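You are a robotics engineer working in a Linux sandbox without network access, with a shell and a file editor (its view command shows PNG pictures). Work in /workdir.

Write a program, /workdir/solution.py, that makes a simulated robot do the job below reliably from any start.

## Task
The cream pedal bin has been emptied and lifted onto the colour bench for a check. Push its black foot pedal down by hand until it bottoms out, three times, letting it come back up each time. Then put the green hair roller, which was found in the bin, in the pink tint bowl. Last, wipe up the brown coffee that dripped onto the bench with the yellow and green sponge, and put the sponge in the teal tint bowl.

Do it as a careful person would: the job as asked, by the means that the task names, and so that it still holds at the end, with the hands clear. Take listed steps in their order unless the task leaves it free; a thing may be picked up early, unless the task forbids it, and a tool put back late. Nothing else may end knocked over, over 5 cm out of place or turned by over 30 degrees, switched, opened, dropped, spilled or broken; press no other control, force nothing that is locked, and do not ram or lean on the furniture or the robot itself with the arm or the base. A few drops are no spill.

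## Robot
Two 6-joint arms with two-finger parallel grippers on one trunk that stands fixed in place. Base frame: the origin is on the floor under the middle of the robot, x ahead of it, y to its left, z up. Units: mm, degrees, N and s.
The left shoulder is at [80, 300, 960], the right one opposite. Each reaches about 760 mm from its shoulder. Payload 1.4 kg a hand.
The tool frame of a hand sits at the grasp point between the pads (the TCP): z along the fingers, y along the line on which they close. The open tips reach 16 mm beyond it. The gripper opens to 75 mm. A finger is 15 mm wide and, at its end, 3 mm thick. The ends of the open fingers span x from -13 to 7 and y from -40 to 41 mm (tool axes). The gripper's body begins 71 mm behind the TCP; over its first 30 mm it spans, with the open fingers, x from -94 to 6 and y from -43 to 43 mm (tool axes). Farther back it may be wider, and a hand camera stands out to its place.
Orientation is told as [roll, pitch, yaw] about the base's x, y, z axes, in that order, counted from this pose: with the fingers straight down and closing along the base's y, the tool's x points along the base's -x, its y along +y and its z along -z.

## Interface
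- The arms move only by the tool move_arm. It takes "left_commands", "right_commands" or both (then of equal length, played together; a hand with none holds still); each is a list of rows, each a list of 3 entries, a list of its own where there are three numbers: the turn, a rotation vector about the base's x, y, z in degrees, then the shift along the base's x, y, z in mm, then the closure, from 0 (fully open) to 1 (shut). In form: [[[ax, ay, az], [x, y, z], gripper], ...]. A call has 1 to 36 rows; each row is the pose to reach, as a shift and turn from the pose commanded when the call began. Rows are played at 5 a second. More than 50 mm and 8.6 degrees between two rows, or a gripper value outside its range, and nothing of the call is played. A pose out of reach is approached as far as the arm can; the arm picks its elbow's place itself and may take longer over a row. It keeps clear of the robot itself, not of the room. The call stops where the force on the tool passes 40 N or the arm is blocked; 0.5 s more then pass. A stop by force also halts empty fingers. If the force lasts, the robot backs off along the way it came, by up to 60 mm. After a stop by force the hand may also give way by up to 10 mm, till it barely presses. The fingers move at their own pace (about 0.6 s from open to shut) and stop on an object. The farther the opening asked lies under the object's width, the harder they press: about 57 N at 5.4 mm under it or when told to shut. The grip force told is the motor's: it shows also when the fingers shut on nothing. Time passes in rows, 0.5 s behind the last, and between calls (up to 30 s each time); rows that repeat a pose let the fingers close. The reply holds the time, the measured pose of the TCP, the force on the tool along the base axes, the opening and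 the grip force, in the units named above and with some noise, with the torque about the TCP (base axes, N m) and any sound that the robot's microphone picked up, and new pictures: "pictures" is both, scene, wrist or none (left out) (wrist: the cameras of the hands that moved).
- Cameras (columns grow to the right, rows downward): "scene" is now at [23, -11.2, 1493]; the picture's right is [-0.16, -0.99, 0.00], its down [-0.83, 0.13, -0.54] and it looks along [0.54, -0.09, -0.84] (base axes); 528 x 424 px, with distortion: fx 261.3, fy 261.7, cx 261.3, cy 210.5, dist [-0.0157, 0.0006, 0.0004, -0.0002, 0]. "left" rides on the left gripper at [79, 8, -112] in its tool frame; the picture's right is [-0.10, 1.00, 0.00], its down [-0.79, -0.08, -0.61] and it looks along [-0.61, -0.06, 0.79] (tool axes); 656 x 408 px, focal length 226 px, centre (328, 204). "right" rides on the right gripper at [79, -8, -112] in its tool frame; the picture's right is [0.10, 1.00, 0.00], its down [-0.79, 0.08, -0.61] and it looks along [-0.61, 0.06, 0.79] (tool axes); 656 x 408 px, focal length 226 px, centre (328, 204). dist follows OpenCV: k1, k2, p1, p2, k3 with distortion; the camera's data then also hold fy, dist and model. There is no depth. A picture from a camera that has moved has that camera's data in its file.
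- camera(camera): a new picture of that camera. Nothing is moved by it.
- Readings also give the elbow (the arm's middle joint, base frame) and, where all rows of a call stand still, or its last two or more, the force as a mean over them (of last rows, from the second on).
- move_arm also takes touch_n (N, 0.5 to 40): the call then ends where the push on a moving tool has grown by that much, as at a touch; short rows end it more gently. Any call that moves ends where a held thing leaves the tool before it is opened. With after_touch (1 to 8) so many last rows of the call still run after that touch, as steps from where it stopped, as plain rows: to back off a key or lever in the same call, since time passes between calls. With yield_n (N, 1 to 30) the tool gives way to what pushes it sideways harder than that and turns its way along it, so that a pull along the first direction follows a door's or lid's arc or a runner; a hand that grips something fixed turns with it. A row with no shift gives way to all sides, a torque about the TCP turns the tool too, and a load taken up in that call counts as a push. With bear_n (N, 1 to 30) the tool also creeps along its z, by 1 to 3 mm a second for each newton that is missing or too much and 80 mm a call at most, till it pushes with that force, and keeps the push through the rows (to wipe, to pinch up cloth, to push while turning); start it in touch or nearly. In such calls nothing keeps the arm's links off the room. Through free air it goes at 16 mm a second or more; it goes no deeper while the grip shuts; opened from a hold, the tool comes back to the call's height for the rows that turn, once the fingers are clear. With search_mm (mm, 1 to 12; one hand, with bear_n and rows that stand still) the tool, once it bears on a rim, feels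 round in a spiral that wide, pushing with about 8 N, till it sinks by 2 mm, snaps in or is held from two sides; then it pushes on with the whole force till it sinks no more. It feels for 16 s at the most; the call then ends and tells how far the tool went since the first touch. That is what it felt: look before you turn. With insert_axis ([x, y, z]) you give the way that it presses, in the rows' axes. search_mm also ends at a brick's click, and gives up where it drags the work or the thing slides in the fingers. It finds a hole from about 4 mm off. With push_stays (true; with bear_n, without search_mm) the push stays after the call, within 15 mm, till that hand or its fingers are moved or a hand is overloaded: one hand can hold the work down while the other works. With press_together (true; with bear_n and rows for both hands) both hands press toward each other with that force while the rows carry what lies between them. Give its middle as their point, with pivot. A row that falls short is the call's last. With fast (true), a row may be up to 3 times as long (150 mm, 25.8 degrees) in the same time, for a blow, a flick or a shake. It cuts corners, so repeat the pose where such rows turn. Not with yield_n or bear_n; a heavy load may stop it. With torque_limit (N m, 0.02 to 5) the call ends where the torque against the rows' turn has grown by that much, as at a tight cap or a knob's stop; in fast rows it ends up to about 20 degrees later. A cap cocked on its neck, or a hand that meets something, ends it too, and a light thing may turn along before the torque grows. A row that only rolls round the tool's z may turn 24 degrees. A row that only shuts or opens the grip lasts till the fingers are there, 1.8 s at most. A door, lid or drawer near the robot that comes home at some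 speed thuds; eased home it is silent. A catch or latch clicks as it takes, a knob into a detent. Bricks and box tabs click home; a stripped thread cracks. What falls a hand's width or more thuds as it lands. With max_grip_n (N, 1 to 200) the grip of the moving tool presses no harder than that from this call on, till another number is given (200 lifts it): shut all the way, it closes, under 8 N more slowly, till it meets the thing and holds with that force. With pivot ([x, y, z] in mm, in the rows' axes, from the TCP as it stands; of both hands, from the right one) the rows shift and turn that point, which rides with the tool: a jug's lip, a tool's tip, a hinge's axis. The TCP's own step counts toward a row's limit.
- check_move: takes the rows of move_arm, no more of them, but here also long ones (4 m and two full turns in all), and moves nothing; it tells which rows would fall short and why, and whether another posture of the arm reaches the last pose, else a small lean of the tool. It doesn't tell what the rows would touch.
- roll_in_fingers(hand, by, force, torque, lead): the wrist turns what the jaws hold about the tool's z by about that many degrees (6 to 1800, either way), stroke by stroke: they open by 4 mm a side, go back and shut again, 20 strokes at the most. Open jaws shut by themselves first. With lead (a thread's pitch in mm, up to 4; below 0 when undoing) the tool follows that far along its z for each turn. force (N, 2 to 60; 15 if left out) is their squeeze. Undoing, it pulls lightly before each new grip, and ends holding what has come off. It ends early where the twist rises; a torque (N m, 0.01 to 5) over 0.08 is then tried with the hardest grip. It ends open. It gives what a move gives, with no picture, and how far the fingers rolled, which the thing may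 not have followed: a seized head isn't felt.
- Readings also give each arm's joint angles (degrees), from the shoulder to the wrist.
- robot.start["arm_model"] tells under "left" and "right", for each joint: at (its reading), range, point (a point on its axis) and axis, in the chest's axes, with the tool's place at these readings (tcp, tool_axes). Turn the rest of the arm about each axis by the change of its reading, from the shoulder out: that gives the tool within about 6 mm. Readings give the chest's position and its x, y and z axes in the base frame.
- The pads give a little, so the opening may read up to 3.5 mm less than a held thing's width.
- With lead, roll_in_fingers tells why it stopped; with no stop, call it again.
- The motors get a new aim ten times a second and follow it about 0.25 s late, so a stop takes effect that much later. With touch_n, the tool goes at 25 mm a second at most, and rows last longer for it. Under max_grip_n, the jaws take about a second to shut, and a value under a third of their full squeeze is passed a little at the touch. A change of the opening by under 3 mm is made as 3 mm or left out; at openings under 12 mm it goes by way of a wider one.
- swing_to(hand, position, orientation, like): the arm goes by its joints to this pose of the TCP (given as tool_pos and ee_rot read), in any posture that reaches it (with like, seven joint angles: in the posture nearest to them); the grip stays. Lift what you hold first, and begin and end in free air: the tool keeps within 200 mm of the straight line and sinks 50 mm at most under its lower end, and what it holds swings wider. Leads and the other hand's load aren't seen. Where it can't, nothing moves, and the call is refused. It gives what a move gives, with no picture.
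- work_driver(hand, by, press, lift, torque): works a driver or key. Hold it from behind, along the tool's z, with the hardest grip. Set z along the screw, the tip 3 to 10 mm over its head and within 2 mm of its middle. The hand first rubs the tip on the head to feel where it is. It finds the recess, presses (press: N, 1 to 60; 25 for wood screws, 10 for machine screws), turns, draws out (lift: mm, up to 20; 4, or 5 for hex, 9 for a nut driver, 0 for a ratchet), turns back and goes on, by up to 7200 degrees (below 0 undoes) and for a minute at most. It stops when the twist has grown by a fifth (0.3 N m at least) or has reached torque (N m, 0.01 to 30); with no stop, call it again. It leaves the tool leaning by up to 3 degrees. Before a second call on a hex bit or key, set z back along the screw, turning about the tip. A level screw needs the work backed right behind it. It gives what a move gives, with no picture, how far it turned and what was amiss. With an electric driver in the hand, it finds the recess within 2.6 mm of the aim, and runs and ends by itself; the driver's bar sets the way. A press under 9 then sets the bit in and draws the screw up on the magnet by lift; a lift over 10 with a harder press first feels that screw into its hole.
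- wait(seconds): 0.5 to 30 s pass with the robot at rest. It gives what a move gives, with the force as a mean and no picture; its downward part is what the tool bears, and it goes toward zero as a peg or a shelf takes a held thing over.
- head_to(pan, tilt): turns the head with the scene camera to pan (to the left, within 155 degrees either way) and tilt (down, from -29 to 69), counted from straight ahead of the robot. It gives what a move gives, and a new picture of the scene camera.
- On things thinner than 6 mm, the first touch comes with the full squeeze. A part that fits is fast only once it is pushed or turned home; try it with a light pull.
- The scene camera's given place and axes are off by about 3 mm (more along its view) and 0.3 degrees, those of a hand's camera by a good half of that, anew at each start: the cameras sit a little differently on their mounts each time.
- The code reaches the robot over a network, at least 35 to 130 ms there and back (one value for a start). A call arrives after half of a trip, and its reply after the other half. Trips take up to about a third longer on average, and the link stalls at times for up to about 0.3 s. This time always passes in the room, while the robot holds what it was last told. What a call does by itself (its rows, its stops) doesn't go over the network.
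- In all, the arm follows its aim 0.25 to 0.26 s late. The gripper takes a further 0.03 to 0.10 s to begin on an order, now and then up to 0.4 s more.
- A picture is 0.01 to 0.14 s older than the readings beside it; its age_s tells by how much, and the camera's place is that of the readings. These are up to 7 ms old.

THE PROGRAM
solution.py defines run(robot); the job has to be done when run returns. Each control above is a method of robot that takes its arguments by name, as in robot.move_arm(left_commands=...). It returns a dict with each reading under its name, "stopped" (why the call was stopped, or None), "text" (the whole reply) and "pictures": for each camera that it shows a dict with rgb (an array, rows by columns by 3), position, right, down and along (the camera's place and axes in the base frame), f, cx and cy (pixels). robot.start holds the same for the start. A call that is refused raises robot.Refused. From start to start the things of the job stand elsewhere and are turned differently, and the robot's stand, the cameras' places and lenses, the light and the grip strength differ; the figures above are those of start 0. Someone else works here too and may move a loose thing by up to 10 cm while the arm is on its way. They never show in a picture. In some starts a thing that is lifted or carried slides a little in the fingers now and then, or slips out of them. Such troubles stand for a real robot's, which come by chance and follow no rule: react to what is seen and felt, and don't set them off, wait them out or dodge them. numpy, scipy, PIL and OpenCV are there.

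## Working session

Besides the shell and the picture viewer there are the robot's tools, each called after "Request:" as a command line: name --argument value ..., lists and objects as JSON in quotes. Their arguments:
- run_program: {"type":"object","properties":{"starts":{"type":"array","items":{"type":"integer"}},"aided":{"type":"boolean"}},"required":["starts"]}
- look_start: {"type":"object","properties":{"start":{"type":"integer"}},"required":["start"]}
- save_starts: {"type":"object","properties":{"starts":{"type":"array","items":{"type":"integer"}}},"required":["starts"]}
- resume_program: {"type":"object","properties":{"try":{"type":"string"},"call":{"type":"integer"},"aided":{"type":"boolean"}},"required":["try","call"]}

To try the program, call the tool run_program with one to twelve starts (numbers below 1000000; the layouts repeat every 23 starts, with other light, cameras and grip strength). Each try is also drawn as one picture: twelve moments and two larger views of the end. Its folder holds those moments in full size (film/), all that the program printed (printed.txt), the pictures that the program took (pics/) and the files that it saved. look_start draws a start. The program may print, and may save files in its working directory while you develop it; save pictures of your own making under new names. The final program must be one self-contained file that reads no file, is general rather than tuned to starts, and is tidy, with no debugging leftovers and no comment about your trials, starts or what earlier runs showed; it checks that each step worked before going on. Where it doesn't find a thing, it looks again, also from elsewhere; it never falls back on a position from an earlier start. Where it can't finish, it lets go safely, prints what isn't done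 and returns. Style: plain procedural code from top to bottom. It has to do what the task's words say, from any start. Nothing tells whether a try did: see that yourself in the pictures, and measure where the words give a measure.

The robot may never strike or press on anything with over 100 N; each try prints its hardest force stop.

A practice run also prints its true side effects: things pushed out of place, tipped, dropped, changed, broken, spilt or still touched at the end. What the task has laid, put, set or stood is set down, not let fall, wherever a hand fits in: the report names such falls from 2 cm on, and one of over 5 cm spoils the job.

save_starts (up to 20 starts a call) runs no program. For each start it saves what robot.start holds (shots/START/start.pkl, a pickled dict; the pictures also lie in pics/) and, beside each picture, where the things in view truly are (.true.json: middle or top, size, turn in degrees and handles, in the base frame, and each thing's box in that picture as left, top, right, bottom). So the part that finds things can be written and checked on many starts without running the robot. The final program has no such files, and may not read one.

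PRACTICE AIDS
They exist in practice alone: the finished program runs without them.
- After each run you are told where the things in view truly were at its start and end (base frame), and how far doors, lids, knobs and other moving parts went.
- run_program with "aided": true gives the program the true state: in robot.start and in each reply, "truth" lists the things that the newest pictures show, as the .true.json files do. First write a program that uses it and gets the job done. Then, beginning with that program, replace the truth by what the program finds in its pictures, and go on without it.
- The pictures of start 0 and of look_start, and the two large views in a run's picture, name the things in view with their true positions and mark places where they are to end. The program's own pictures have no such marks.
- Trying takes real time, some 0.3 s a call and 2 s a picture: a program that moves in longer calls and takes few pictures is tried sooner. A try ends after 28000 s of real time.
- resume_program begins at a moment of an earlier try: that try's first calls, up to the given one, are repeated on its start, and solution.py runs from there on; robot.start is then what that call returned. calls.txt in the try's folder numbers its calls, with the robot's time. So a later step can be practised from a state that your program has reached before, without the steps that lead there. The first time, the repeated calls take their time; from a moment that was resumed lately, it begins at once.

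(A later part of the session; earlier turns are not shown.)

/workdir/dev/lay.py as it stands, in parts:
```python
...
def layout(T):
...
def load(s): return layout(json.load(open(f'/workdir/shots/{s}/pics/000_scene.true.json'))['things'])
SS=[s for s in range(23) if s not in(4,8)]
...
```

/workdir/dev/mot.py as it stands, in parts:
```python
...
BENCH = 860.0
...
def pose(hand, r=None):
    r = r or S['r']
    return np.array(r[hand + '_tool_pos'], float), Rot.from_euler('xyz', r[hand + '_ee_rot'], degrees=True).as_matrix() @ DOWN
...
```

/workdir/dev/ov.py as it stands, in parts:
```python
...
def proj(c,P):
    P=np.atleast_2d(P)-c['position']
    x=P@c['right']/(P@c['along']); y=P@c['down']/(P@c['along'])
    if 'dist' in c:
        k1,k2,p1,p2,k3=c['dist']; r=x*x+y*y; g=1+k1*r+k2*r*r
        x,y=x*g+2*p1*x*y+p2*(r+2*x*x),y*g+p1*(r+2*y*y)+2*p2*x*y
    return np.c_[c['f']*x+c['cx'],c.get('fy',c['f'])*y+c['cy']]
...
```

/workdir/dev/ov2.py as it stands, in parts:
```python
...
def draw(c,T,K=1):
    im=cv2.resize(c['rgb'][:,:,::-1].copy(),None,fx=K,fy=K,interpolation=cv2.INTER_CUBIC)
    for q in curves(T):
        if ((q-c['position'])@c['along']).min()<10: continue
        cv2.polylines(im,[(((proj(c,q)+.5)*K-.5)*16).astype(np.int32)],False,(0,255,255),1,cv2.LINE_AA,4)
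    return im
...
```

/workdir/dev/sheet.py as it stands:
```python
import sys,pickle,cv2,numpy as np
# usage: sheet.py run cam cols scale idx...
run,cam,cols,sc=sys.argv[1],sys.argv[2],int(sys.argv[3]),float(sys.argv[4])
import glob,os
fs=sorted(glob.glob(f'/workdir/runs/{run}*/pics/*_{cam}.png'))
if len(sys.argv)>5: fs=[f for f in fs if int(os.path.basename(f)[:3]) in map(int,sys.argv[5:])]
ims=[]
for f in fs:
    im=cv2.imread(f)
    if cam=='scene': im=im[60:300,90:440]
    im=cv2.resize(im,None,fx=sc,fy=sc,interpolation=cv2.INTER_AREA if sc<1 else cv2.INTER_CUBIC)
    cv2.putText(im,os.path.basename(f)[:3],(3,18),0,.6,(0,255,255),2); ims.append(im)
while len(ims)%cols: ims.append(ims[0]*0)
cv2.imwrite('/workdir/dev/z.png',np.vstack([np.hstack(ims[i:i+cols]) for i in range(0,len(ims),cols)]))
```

View /workdir/dev/z.png

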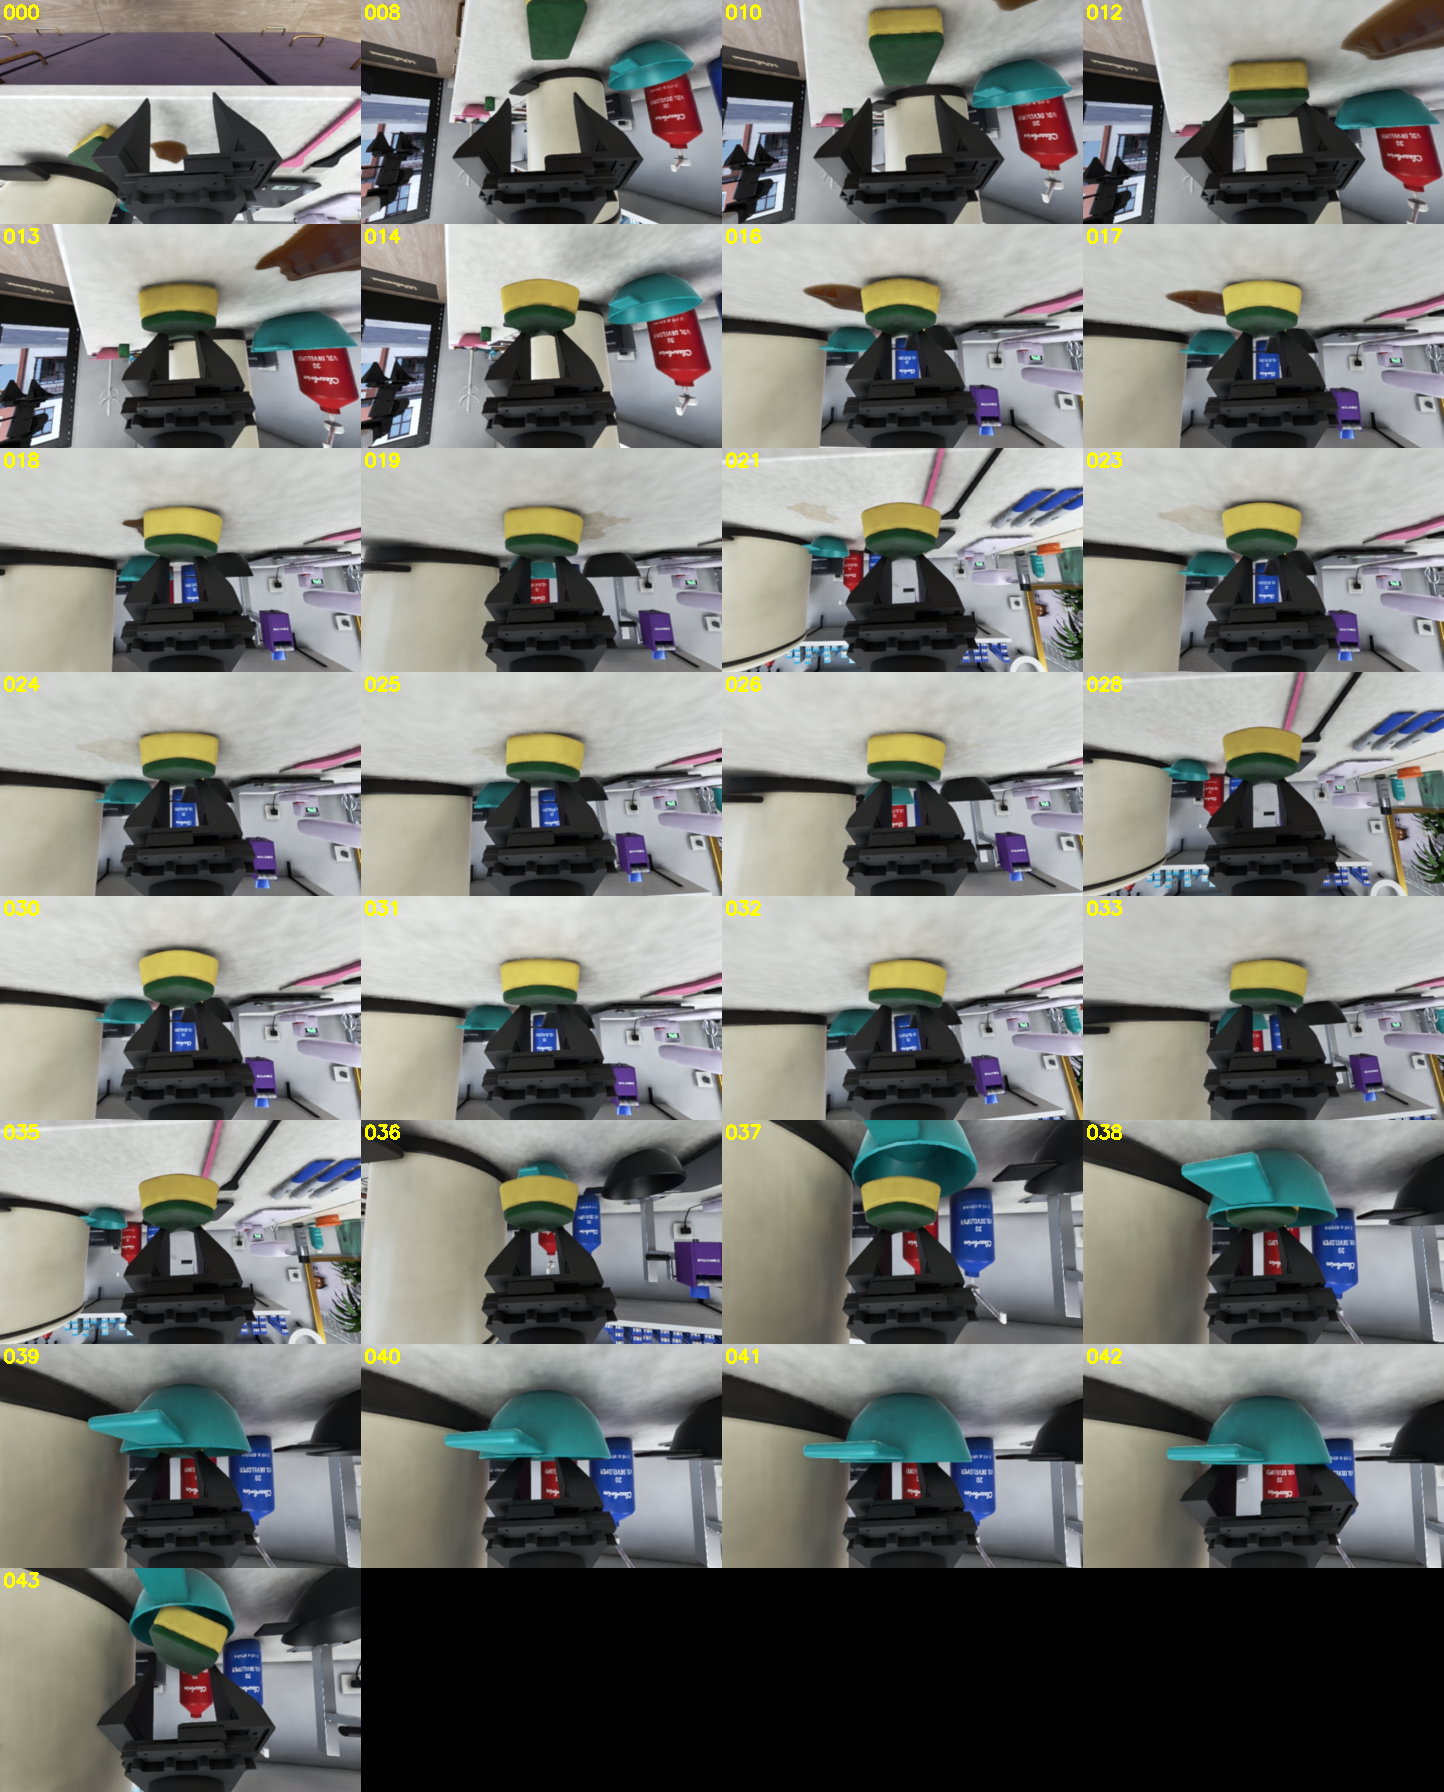

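```bash
cd /workdir/dev; cat > col.py <<'E'
from ov import proj
from lay import *
import pickle,cv2,glob
def white(c):
    X,Y=np.meshgrid(np.arange(480,640,8.),np.arange(-450,450,8.))
    P=np.c_[X.ravel(),Y.ravel(),np.full(X.size,860.)]
    u=proj(c,P).round().astype(int); h,w=c['rgb'].shape[:2]
    k=((P-c['position'])@c['along']>20)&(u[:,0]>=0)&(u[:,0]<w)&(u[:,1]>=0)&(u[:,1]<h)
    v=c['rgb'][u[k,1],u[k,0]].astype(float); b=v.min(1)
    return np.median(v[b>=np.percentile(b,55)],0)
def samp(c,P):
    u=proj(c,P).round().astype(int); w=white(c)
    im=cv2.GaussianBlur((c['rgb']/w).astype(np.float32),(0,0),0.7)
    hsv=cv2.cvtColor(im,cv2.COLOR_RGB2HSV)
    return hsv[u[:,1].clip(0,423),u[:,0].clip(0,527)]
g=np.random.default_rng(0).uniform(-1,1,(60,3))
for s in SS+[23,24,25,26,28,29,30]:
    d=pickle.load(open(f'../shots/{s}/start.pkl','rb')); c=d['pictures']['scene']; W=load(s)
    o=[]
    t=np.radians(W['syaw']); a=np.array([np.cos(t),np.sin(t),0]); b=np.array([-a[1],a[0],0])
    n,hl,e,hw=max([(a,45,b,30),(-a,45,b,30),(b,30,a,45),(-b,30,a,45)],key=lambda x:x[0]@(c['position']-W['sponge']))
    for k,P in (('sp',W['sponge']+[0,0,16]+g*[18,18,0]),('ye',W['sponge']+n*hl+g[:,:1]*e*hw*.6-[0,0,4]),('ro',W['roller']+g*[5,8,22]),('te',W['teal']+g*[35,35,0]),('pe',W['pedal']+g*[10,25,0]),('bin',W['pedal']+[30,0,150]+g*[0,50,100])):
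        v=np.median(samp(c,P),0); o.append('%s %3d %.2f %.2f'%(k,*v))
    print('%2d'%s,white(c).astype(int),' | '.join(o))
E
python3 col.py
```

```text
 0 [205 185 167] sp 129 0.45 0.33 | ye  50 0.49 0.85 | ro 129 0.43 0.40 | te 181 0.76 0.50 | pe  31 0.21 0.22 | bin  52 0.06 1.02
 1 [209 205 200] sp 138 0.48 0.35 | ye  53 0.44 0.68 | ro 136 0.46 0.39 | te 185 0.77 0.55 | pe  37 0.10 0.23 | bin  45 0.06 1.05
 2 [168 173 175] sp 138 0.52 0.33 | ye  51 0.48 0.93 | ro 140 0.46 0.31 | te 184 0.79 0.53 | pe  36 0.10 0.21 | bin  49 0.06 1.05
 3 [202 201 194] sp 136 0.47 0.36 | ye  44 0.34 0.74 | ro 140 0.40 0.43 | te 183 0.75 0.49 | pe  38 0.10 0.22 | bin  52 0.05 1.07
 5 [204 197 186] sp 134 0.48 0.37 | ye  47 0.26 0.85 | ro 135 0.40 0.46 | te 183 0.77 0.44 | pe  32 0.16 0.22 | bin  52 0.05 1.07
 6 [207 202 196] sp 136 0.47 0.36 | ye  64 0.39 0.76 | ro 135 0.43 0.33 | te 183 0.77 0.46 | pe  28 0.13 0.22 | bin  47 0.04 1.06
 7 [227 223 211] sp 134 0.46 0.36 | ye  47 0.50 0.76 | ro 135 0.41 0.37 | te 183 0.76 0.49 | pe  32 0.12 0.22 | bin  53 0.05 1.02
 9 [254 251 240] sp 132 0.43 0.37 | ye  57 0.42 0.81 | ro 134 0.45 0.23 | te 182 0.75 0.52 | pe  34 0.15 0.24 | bin  75 0.04 1.01
10 [199 195 191] sp 135 0.48 0.35 | ye  55 0.44 0.53 | ro 136 0.45 0.34 | te 182 0.76 0.45 | pe  35 0.13 0.20 | bin  46 0.06 1.08
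11 [217 209 203] sp 135 0.45 0.38 | ye  49 0.54 0.83 | ro 136 0.40 0.43 | te 182 0.76 0.53 | pe  34 0.13 0.25 | bin  51 0.04 1.07
12 [176 175 173] sp 136 0.50 0.34 | ye  49 0.50 0.91 | ro 139 0.41 0.40 | te 184 0.80 0.50 | pe  32 0.11 0.21 | bin  62 0.04 1.07
13 [217 211 201] sp 132 0.44 0.35 | ye  51 0.50 0.95 | ro 135 0.41 0.48 | te 182 0.76 0.55 | pe  33 0.14 0.25 | bin  56 0.04 1.07
14 [201 206 209] sp 140 0.49 0.36 | ye  51 0.40 0.91 | ro 139 0.45 0.43 | te 187 0.79 0.56 | pe  40 0.06 0.22 | bin  46 0.07 1.05
15 [188 188 185] sp 136 0.50 0.35 | ye  47 0.47 0.87 | ro 138 0.43 0.37 | te 184 0.79 0.51 | pe  34 0.11 0.22 | bin  45 0.08 1.07
16 [220 213 204] sp 135 0.46 0.38 | ye  52 0.43 0.91 | ro 136 0.40 0.42 | te 184 0.75 0.54 | pe  35 0.10 0.24 | bin  52 0.05 1.06
17 [193 184 170] sp 132 0.47 0.34 | ye  54 0.43 0.89 | ro 132 0.46 0.38 | te 182 0.76 0.47 | pe  33 0.18 0.21 | bin  57 0.05 1.04
18 [196 188 178] sp 132 0.47 0.34 | ye  53 0.48 0.89 | ro 133 0.44 0.38 | te 183 0.77 0.54 | pe  36 0.16 0.22 | bin  52 0.06 1.05
19 [196 202 203] sp 140 0.52 0.32 | ye  55 0.42 0.80 | ro 141 0.45 0.37 | te 186 0.81 0.49 | pe  41 0.05 0.20 | bin  48 0.06 1.04
20 [204 195 183] sp 134 0.48 0.35 | ye  48 0.45 0.77 | ro 137 0.45 0.44 | te 183 0.76 0.48 | pe  38 0.12 0.23 | bin  59 0.04 1.10
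21 [185 182 175] sp 136 0.48 0.35 | ye  51 0.53 0.97 | ro 137 0.46 0.36 | te 184 0.80 0.50 | pe  27 0.12 0.22 | bin  54 0.04 1.11
22 [221 218 207] sp 135 0.46 0.35 | ye  50 0.49 0.95 | ro 138 0.44 0.42 | te 184 0.76 0.52 | pe  34 0.12 0.23 | bin  47 0.06 1.08
23 [216 213 209] sp 136 0.47 0.34 | ye  47 0.41 0.83 | ro 137 0.44 0.43 | te 185 0.77 0.52 | pe  29 0.11 0.22 | bin  46 0.08 1.05
24 [178 170 155] sp 131 0.47 0.34 | ye  46 0.44 0.78 | ro 135 0.43 0.39 | te 181 0.76 0.49 | pe  39 0.17 0.23 | bin  70 0.04 1.07
25 [189 181 173] sp 134 0.48 0.32 | ye  48 0.33 0.79 | ro 137 0.44 0.36 | te 183 0.78 0.51 | pe  28 0.14 0.23 | bin  47 0.07 1.06
26 [191 195 189] sp 135 0.48 0.36 | ye  47 0.53 0.75 | ro 136 0.42 0.42 | te 181 0.76 0.49 | pe  40 0.13 0.23 | bin  52 0.04 1.06
28 [213 193 177] sp 132 0.47 0.38 | ye  52 0.44 0.97 | ro 136 0.44 0.41 | te 182 0.75 0.49 | pe  31 0.18 0.21 | bin  57 0.05 1.09
29 [217 213 200] sp 133 0.47 0.36 | ye  50 0.39 0.92 | ro 135 0.43 0.34 | te 182 0.76 0.51 | pe  31 0.15 0.23 | bin  47 0.05 1.05
30 [215 208 199] sp 134 0.48 0.35 | ye  46 0.49 0.74 | ro 136 0.40 0.34 | te 184 0.77 0.48 | pe  32 0.13 0.22 | bin  46 0.06 1.04
```

```bash
cd /workdir; ls runs/005_start0/pics | grep right.png | tr '\n' ' '; python3 dev/sheet.py 005 right 2 1 9 26 27 28 31 37
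```

```text
000_right.png 010_right.png 025_right.png 026_right.png 027_right.png 028_right.png 029_right.png 030_right.png 031_right.png 032_right.png 033_right.png 034_right.png 035_right.png 037_right.png 038_right.png 
```

View /workdir/dev/z.png

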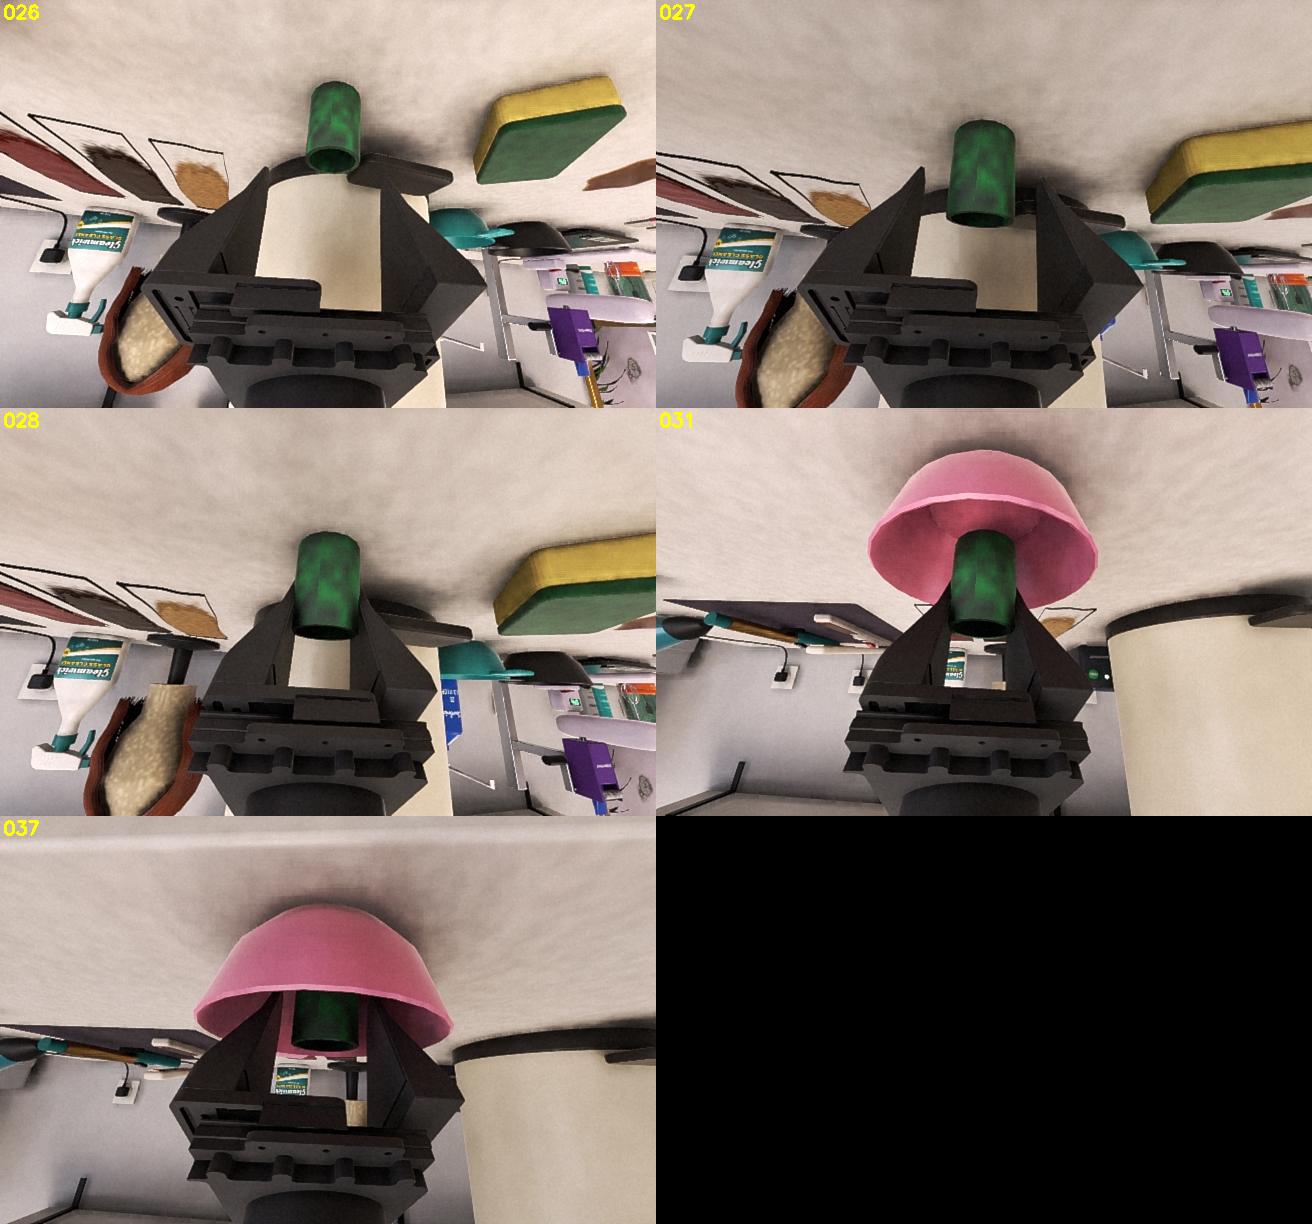

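```bash
cd /workdir/dev; python3 - <<'E'
import pickle,glob
for f in sorted(glob.glob('../shots/*/start.pkl'))[:28:3]:
    d=pickle.load(open(f,'rb')); print([(c,p.get('model'),p.get('dist'),p['f']) for c,p in d['pictures'].items() if c!='left'])
E
cat > see.py <<'E'
from mot import *
from scipy.optimize import least_squares
#SEE
COLOURS = ('green', 'yellow', 'teal', 'pink', 'dark')


def project(cam, points):
    """Pixels at which a camera sees points of the base frame."""
    rel = np.atleast_2d(points) - cam['position']
    depth = np.maximum(rel @ cam['along'], 5.0)
    x, y = rel @ cam['right'] / depth, rel @ cam['down'] / depth
    if 'dist' in cam:
        k1, k2, p1, p2, k3 = cam['dist']
        r = np.minimum(x * x + y * y, 4.0)
        gain = 1 + r * (k1 + r * (k2 + r * k3))
        x, y = (x * gain + 2 * p1 * x * y + p2 * (r + 2 * x * x),
                y * gain + 2 * p2 * x * y + p1 * (r + 2 * y * y))
    return np.c_[cam['f'] * x + cam['cx'], cam.get('fy', cam['f']) * y + cam['cy']]


def back_project(cam, pixels, height):
    """Points at the given height that lie behind the pixels."""
    lens = np.array([[cam['f'], 0, cam['cx']], [0, cam.get('fy', cam['f']), cam['cy']], [0, 0, 1]])
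    flat = cv2.undistortPoints(np.array(pixels, float).reshape(-1, 1, 2), lens,
                               np.array(cam.get('dist', np.zeros(5)), float))[:, 0]
    rays = cam['along'] + flat[:, :1] * cam['right'] + flat[:, 1:] * cam['down']
    return cam['position'] + rays * (height - cam['position'][2]) / np.minimum(rays[:, 2:], -1e-3)


def sample(cam, image, points):
    """Values of an image at points of the base frame; zero outside of it."""
    u = np.rint(project(cam, points.reshape(-1, 3))).astype(int)
    inside = (u >= 0).all(1) & (u < image.shape[1::-1]).all(1)
    values = np.zeros((len(u),) + image.shape[2:], image.dtype)
    values[inside] = image[u[inside, 1], u[inside, 0]]
    return values.reshape(points.shape[:-1] + image.shape[2:])


def level_grid(xs, ys, z):
    x, y = np.meshgrid(xs, ys, indexing='ij')
    return np.stack([x, y, np.full_like(x, z)], -1)


def read_picture(cam):
    """Adds to a picture its colours relative to the white bench and a mask for each colour."""
    bench = sample(cam, cam['rgb'], level_grid(np.arange(440., 660, 6), np.arange(-560., 480, 6), BENCH))
    bench = bench.reshape(-1, 3)[bench.min(2).ravel() > 60]
    if len(bench) < 30:
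        bench = cam['rgb'].reshape(-1, 3)
    white = np.median(bench[bench.min(1) >= np.median(bench.min(1))], 0)
    rgb = cv2.GaussianBlur((cam['rgb'] / white).astype(np.float32), (0, 0), 0.7)
    hue, sat, val = cv2.split(cv2.cvtColor(rgb, cv2.COLOR_RGB2HSV))
    chroma = sat * val
    between = lambda low, high: (hue > low) & (hue < high)
    view = dict(cam, tone=rgb, known=np.ones(hue.shape, bool))
    view['green'] = between(76, 164) & ((chroma > 0.07) | (sat > 0.2) & (chroma > 0.025))
    view['yellow'] = between(38, 76) & (chroma > 0.16) & (sat > 0.24)
    view['teal'] = between(164, 200) & ((chroma > 0.2) | (sat > 0.5) & (chroma > 0.07))
    view['pink'] = between(310, 355) & (chroma > 0.17)
    view['dark'] = (val < 0.45) & (chroma < 0.12) & ~view['green'] & ~view['teal']
    view['brown'] = between(8, 46) & (sat > 0.3) & (chroma > 0.14) & (val < 0.85)
    view['bare'] = (val > 0.55) & (sat < 0.16)
    return view


def rings(*profile):
    """Points on a body of revolution, given as (radius, height) pairs."""
    a = np.linspace(0, 2 * np.pi, 24, endpoint=False)
    return np.vstack([np.c_[r * np.cos(a), r * np.sin(a), np.full(24, z)] for r, z in profile])


def block(x0, x1, half_y, z0, z1, bevel=0.0):
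    """Corners of a box with bevelled upright edges."""
    plan = [(x0, half_y - bevel), (x0 + bevel, half_y), (x1 - bevel, half_y), (x1, half_y - bevel)]
    return np.array([[x, s * y, z] for x, y in plan for s in (-1, 1) for z in (z0, z1)], float)


def paint(cam, parts, pixels, soft, colours):
    """How much of each colour the convex parts, painted in their order, put on the pixels."""
    image = np.zeros((len(pixels), len(colours)), np.float32)
    for points, colour in parts:
        u = project(cam, points)
        hull = u[cv2.convexHull(u.astype(np.float32), returnPoints=False)[:, 0]]
        edge = np.roll(hull, -1, 0) - hull
        normal = edge[:, ::-1] * [1, -1] / (np.linalg.norm(edge, axis=1, keepdims=True) + 1e-9)
        depth = (normal.astype(np.float32) @ pixels.T - (normal * hull).sum(1, keepdims=True).astype(np.float32)).max(0)
        cover = np.clip(0.5 - depth / (2 * soft), 0, 1)[:, None]
        image += cover * (np.array([c == colour for c in colours], np.float32) - image)
    return image


def match(view, draw, spread, blurs):
    """Finds the values for which draw(values) looks like the picture; also gives the overlap, 0 to 1."""
    x = np.zeros(len(spread))
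    colours = sorted({c for _, c in draw(x) if c})
    seen = np.dstack([view[c] for c in colours]).astype(np.float32)
    others = np.any([view[c] for c in COLOURS[:4] if c not in colours], 0)
    known = view['known'] & ~(cv2.dilate(others.astype(np.uint8), np.ones((3, 3))).astype(bool) & ~seen.any(2))
    for blur in blurs:
        u = project(view, np.vstack([p for p, c in draw(x * spread) if c]))
        low = np.clip(u.min(0) - 3 * blur - 3, 0, seen.shape[1::-1]).astype(int)
        high = np.clip(u.max(0) + 3 * blur + 4, 0, seen.shape[1::-1]).astype(int)
        if (high - low).min() < 6:
            return x * spread, 0.0
        stride = int(max(1, blur // 2, np.sqrt(np.prod(high - low) / 5000)))
        window = np.s_[low[1]:high[1]:stride, low[0]:high[0]:stride]
        pixels = np.dstack(np.mgrid[window][::-1]).reshape(-1, 2).astype(np.float32)
        target, weight = cv2.blur(seen, (stride | 1, stride | 1)).reshape(seen.shape)[window], known[window][..., None]
        model = lambda v: paint(view, draw(v * spread), pixels, stride, colours).reshape(target.shape)
        gain = 14 * stride / np.sqrt((high - low).sum())
        misfit = lambda v: np.r_[gain * cv2.GaussianBlur((model(v) - target) * weight, (0, 0), blur / stride).ravel(), v]
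        slope = lambda v: (np.array([misfit(v + 0.02 * e) for e in np.eye(len(v))]) - misfit(v)).T / 0.02
        x = least_squares(misfit, x, slope, max_nfev=14, xtol=1e-3, ftol=1e-3).x
    drawn = model(x)
    near = weight * cv2.dilate((drawn.max(2) > 0.5).astype(np.uint8), np.ones((7, 7)))[..., None]
    return x * spread, float((np.minimum(drawn, target) * near).sum() / ((np.maximum(drawn, target) * near).sum() + 5))


def placed(points, at, yaw):
    c, s = np.cos(np.radians(yaw)), np.sin(np.radians(yaw))
    return points @ np.array([[c, s, 0], [-s, c, 0], [0, 0, 1]]) + [at[0], at[1], BENCH]


def finger(opening, side):
    """Corners of a finger in the tool frame."""
    return np.array([[x, side * (opening / 2 + y), z]
                     for z, back, thick in ((16, -8, 3), (-52, -82, 25), (-72, -88, 25))
                     for x in (back, 7) for y in (0, thick)], float)


def hand_view(hand, reply):
    """The picture of a hand's camera, with the hand itself masked out."""
    view = read_picture(reply['pictures'][hand])
    p, R = pose(hand, reply)
    mask = np.zeros(view['known'].shape, np.uint8)
    body = np.array([[x, y, z] for x in (-94, 6) for y in (-52, 52) for z in (-58, -105)], float)
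    for part in (finger(reply[hand + '_opening'], -1), finger(reply[hand + '_opening'], 1), body):
        cv2.fillConvexPoly(mask, cv2.convexHull(project(view, p + part @ R.T).astype(np.int32)), 1)
    view['known'] = cv2.dilate(mask, np.ones((11, 11))) == 0
    return view
E
cat > cal.py <<'E'
from see import *
from lay import layout
import sys
def show_fit(view,parts,K=1):
    im=view['rgb'][:,:,::-1].copy()
    im[~view['known']]=(im[~view['known']]*.6+[60,0,0]).astype(np.uint8)
    for c,col in (('green',(0,255,0)),('yellow',(0,255,255)),('teal',(255,255,0)),('pink',(255,0,255)),('dark',(255,80,80))):
        if any(k==c for _,k in parts): im[view[c]&view['known']]=(im[view[c]&view['known']]*.65+np.array(col)*.35).astype(np.uint8)
    im=cv2.resize(im,None,fx=K,fy=K,interpolation=cv2.INTER_CUBIC)
    for P,c in parts:
        h=cv2.convexHull((((project(view,P)+.5)*K-.5).clip(-5000,5000)*8).astype(np.int32))
        cv2.polylines(im,[h],True,(0,0,255),1,cv2.LINE_AA,3)
    return im
def world(W,g):
    """g: shape deltas"""
    o={}
    b=W['pedal']+[150,0,0]
    o['bin']=[(placed(rings((125+g[0],0),(125+g[0],22+g[1])),b,0),'dark'),(placed(rings((122+g[2],22+g[1]),(122+g[2],200)),b,0),None),(placed(block(-172+g[3],-126+g[4],40+g[5],34+g[6],44+g[7],3),b,0),'dark')]
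    o['roller']=[(placed(rings((17.5+g[8],0),(17.5+g[8],55+g[9])),W['roller'],0),'green')]
    o['sponge']=[(placed(block(-45-g[10],45+g[10],30+g[11],g[12],24+g[13],3),W['sponge'],W['syaw']),'yellow'),(placed(block(-45-g[10],45+g[10],30+g[11],24+g[13],32+g[14],3),W['sponge'],W['syaw']),'green')]
    for k in('pink','teal'):
        o[k]=[(placed(rings((38+g[15],0),(52+g[16],20),(66+g[17],56+g[18])),W[k],0),k),(placed(block(60,102+g[19],17+g[20],49,55),W[k],W[k+'_yaw']),k)]
    return o
def moved(parts,p,x):
    dR=Rot.from_rotvec(x[3:6],degrees=True).as_matrix()
    return [(p+(P-p-x[:3])@dR,c) for P,c in parts]
def shots(run,hand):
    L=pickle.load(open(f'/workdir/runs/{run}/log.pkl','rb'))
    T=L[0][1]['truth']
    return layout(T),[e[1] for e in L[1:] if hand in e[1]['pictures']]
if __name__=='__main__':
    g=np.zeros(21); ims=[]
    for run,hand,idx,names in (('005_start0','right',[0,1,2],('bin','sponge','roller')),('003_start0','right',[5,6,7,8,9],('bin','sponge','roller')),('006_start2','left',[0,1],('bin','sponge','teal'))):
        W,rs=shots(run,hand)
        for i in idx:
            r=rs[i]; v=hand_view(hand,r); p,R=pose(hand,r); o=world(W,g)
            sp=np.array([6,6,6,3,3,3.])
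            allp=sum((o[k] for k in names),[])
            x,s=match(v,lambda x:moved(allp,p,x),sp,(12,5,1.5))
            print(run,i,'all',x.round(1),round(s,2))
            ims.append(show_fit(v,moved(allp,p,x))[:300])
            for k in names:
                x,s=match(v,lambda x:moved(o[k],p,x),sp,(12,5,1.5)); print('       ',k,x.round(1),round(s,2))
    cv2.imwrite('z.png',np.vstack([np.hstack([ims[i],ims[j]]) for i,j in((0,2),(4,7),(6,9))]))
E
time python3 cal.py
```

```text
[('scene', 'radial', array([-0.0157,  0.0006,  0.0004, -0.0002,  0.    ]), 261.3), ('right', None, None, 226.2)]
[('scene', 'radial', array([-0.0157,  0.0006,  0.0004, -0.0002,  0.    ]), 283.6), ('right', None, None, 226.2)]
[('scene', 'radial', array([-0.0157,  0.0006,  0.0004, -0.0002,  0.    ]), 257.1), ('right', None, None, 226.2)]
[('scene', 'radial', array([-0.0157,  0.0006,  0.0004, -0.0002,  0.    ]), 239.3), ('right', None, None, 226.2)]
[('scene', 'radial', array([-0.0157,  0.0006,  0.0004, -0.0002,  0.    ]), 218.6), ('right', None, None, 226.2)]
[('scene', 'radial', array([-0.0157,  0.0006,  0.0004, -0.0002,  0.    ]), 227.7), ('right', None, None, 226.2)]
[('scene', 'radial', array([-0.0157,  0.0006,  0.0004, -0.0002,  0.    ]), 264.4), ('right', None, None, 226.2)]
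[('scene', 'radial', array([-0.0157,  0.0006,  0.0004, -0.0002,  0.    ]), 227.0), ('right', None, None, 226.2)]
[('scene', 'radial', array([-0.0157,  0.0006,  0.0004, -0.0002,  0.    ]), 254.8), ('right', None, None, 226.2)]
[('scene', 'radial', array([-0.0157,  0.0006,  0.0004, -0.0002,  0.    ]), 237.9), ('right', None, None, 226.2)]
005_start0 0 all [ -3.2  -2.  -10.7   1.1   0.6  -2.1] 0.65
        bin [ 2.5 14.5 -8.4  0.8  5.7 -6.5] 0.86
        sponge [-7.9 -7.2 -3.1 -0.5 -0.9 -3.9] 0.94
        roller [ -2.5   1.7 -20.1  -5.    0.3  -2.2] 0.65
005_start0 1 all [ 0.7 -1.1 -7.6  0.4  1.1 -1.8] 0.83
        bin [30.9 17.   1.4 -3.6 11.3 -3. ] 0.81
        sponge [ -2.2   5.  -11.4   0.3  -0.4  -2.7] 0.95
        roller [ 12.    2.6 -12.8  -1.4   2.8   0.9] 0.91
005_start0 2 all [ 2.7  0.1 -7.6  0.5  1.2 -1.2] 0.85
        bin [37.  16.6  4.1 -7.5 19.8  2.4] 0.83
        sponge [-1.1  3.8 -8.4  0.2  0.2 -2.6] 0.96
        roller [ 19.5   6.2 -12.1  -3.8  10.7   2.4] 0.92
003_start0 5 all [  2.3  -6.3 -10.3   0.2  -0.1  -2. ] 0.83
        bin [40.1 13.3  6.8 -2.3 10.8 -2.8] 0.82
        sponge [ -1.1   0.2 -10.4  -1.1  -1.6  -2.5] 0.93
        roller [ 12.3  -2.  -12.9  -2.3   1.4  -0.7] 0.9
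003_start0 6 all [-2.  -0.9 -6.1 -0.3  0.6 -2.3] 0.84
        bin [38.2 22.6  6.2 -4.9 14.4 -4.5] 0.82
        sponge [ -2.    4.6 -12.1   0.2  -0.4  -2.8] 0.94
        roller [12.1  0.6 -9.6 -2.4  4.3  1.6] 0.91
003_start0 7 all [-1.4 -2.8 -9.6 -0.   0.4 -3. ] 0.82
        bin [ 13.7  10.2 -16.    2.3   0.8  -6.6] 0.8
        sponge [  1.6   3.1 -16.    0.6  -0.3  -3.1] 0.93
        roller [ 11.1  -0.1 -11.5  -0.8   2.3  -3. ] 0.89
003_start0 8 all [-1.3 -6.5 -9.2  0.2  0.8 -2.8] 0.8
        bin [17.1 14.  -3.9 -4.   5.6 -5. ] 0.85
        sponge [ -5.8  -2.3 -11.1  -0.6  -0.9  -3. ] 0.91
        roller [  7.8  -1.8 -16.9  -0.6   1.8  -2.3] 0.9
003_start0 9 all [ 4.  -2.2 -6.2 -1.2  1.2 -2.2] 0.83
        bin [43.3 16.5  4.4 -4.7 12.2 -4.8] 0.75
        sponge [  5.6   0.1 -20.4   0.7  -1.   -2.5] 0.96
        roller [  8.5  -6.9 -10.5  -0.7   1.5  -1. ] 0.92
006_start2 0 all [-2.4 -3.4  4.2 -3.2 -1.   5.2] 0.84
        bin [  9.2 -13.3 -16.2  -8.6  -1.1   3.9] 0.83
        sponge [-3.7 -2.6  2.  -4.2 -2.3  4.1] 0.97
        teal [-5.6 -7.3  7.2 -2.2 -0.7  6.1] 0.96
006_start2 1 all [-3.3 -5.3  5.7 -3.4 -1.2  4.4] 0.86
        bin [ 18.  -33.4 -13.   -9.1  -0.8   3.4] 0.83
        sponge [-3.5 -5.5  5.6 -3.3 -1.3  3.9] 0.96
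        teal [-3.  -7.6  3.5 -1.5 -1.5  4.9] 0.97
real	0m6.968s
user	0m12.332s
sys	0m0.314s
```

View /workdir/dev/z.png

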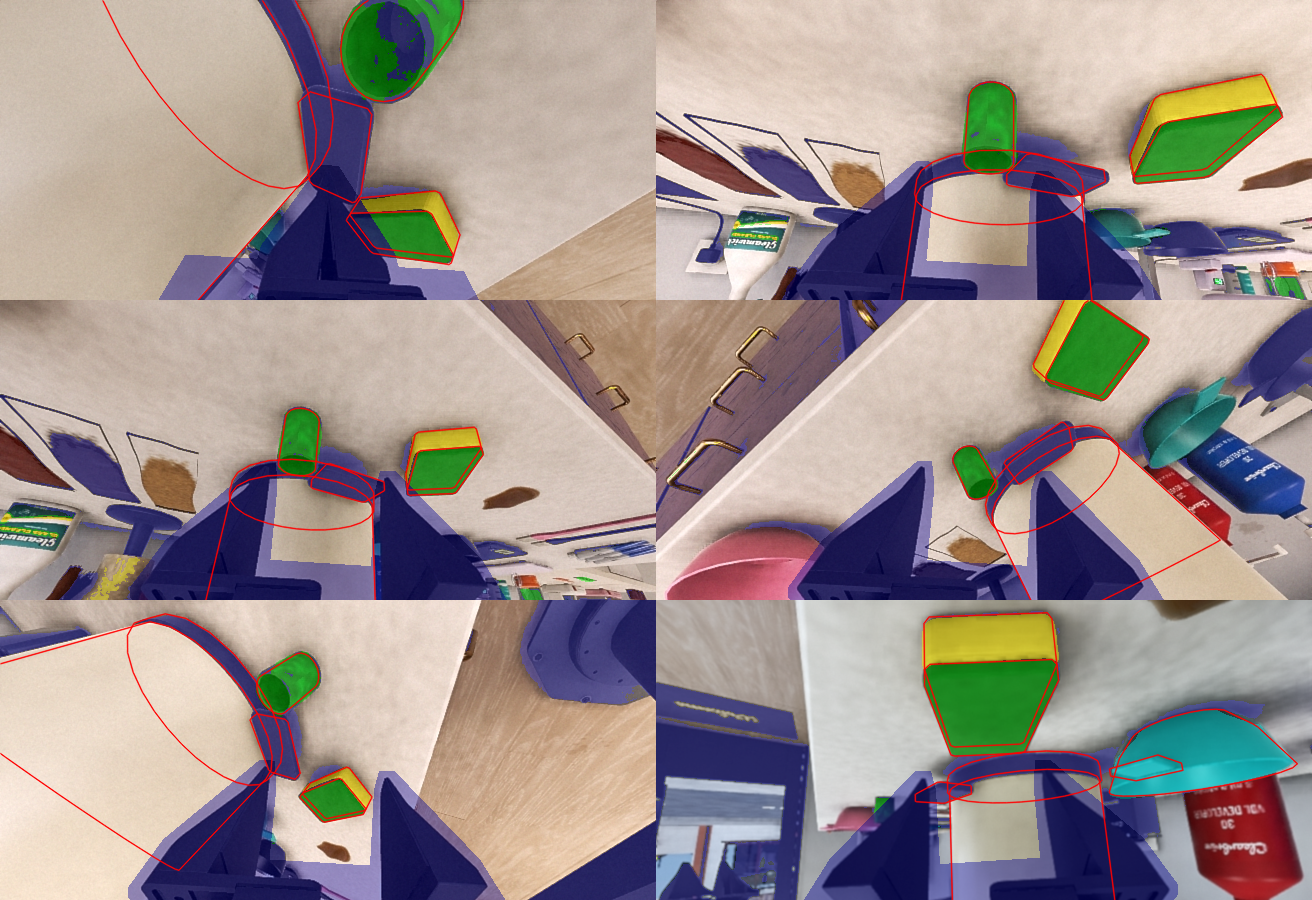

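```bash
cd /workdir/dev; cat > res.py <<'E'
from cal import *
L=pickle.load(open('/workdir/runs/006_start2/log.pkl','rb'))
rs=[e[1] for e in L[1:] if 'scene' in e[1]['pictures']]
G=level_grid(np.arange(620,430,-1.),np.arange(380,190,-1.),860)
rows=[]
for cam in ('scene','left'):
    ims=[];ch=[]
    for r in [x for x in rs if abs(x['left_tool_pos'][1]-473)<10 or x['left_tool_pos'][0]<250]:
        if cam not in r['pictures']: continue
        v=read_picture(r['pictures'][cam]); t=sample(v,v['tone'],G)
        y=cv2.GaussianBlur((t[...,0]-t[...,2])/(t[...,0]+.05),(0,0),3); y-=np.median(y[t[...,0]>.6])
        ims.append(np.clip(t[...,::-1]*200,0,255).astype(np.uint8)); ch.append(cv2.cvtColor(np.clip(128+y*1000,0,255).astype(np.uint8),8))
        print(cam,r['time'],y[70:120,70:130].mean().round(3),y[60:130,60:140].max().round(3),y[10:50,40:150].std().round(3))
    while len(ims)<5: ims.append(ims[0]*0); ch.append(ims[0]*0)
    rows+=[np.hstack(ims),np.hstack(ch)]
cv2.imwrite('z.png',np.vstack(rows))
E
python3 res.py
```

```text
scene 9.3 0.55 0.667 0.012
scene 40.5 0.068 0.079 0.005
scene 54.4 0.017 0.023 0.004
scene 68.8 0.0 0.005 0.003
scene 89.8 -0.0 0.006 0.019
left 40.5 -0.004 0.086 0.429
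left 54.4 -0.009 0.019 0.435
left 68.8 -0.01 0.002 0.425
```

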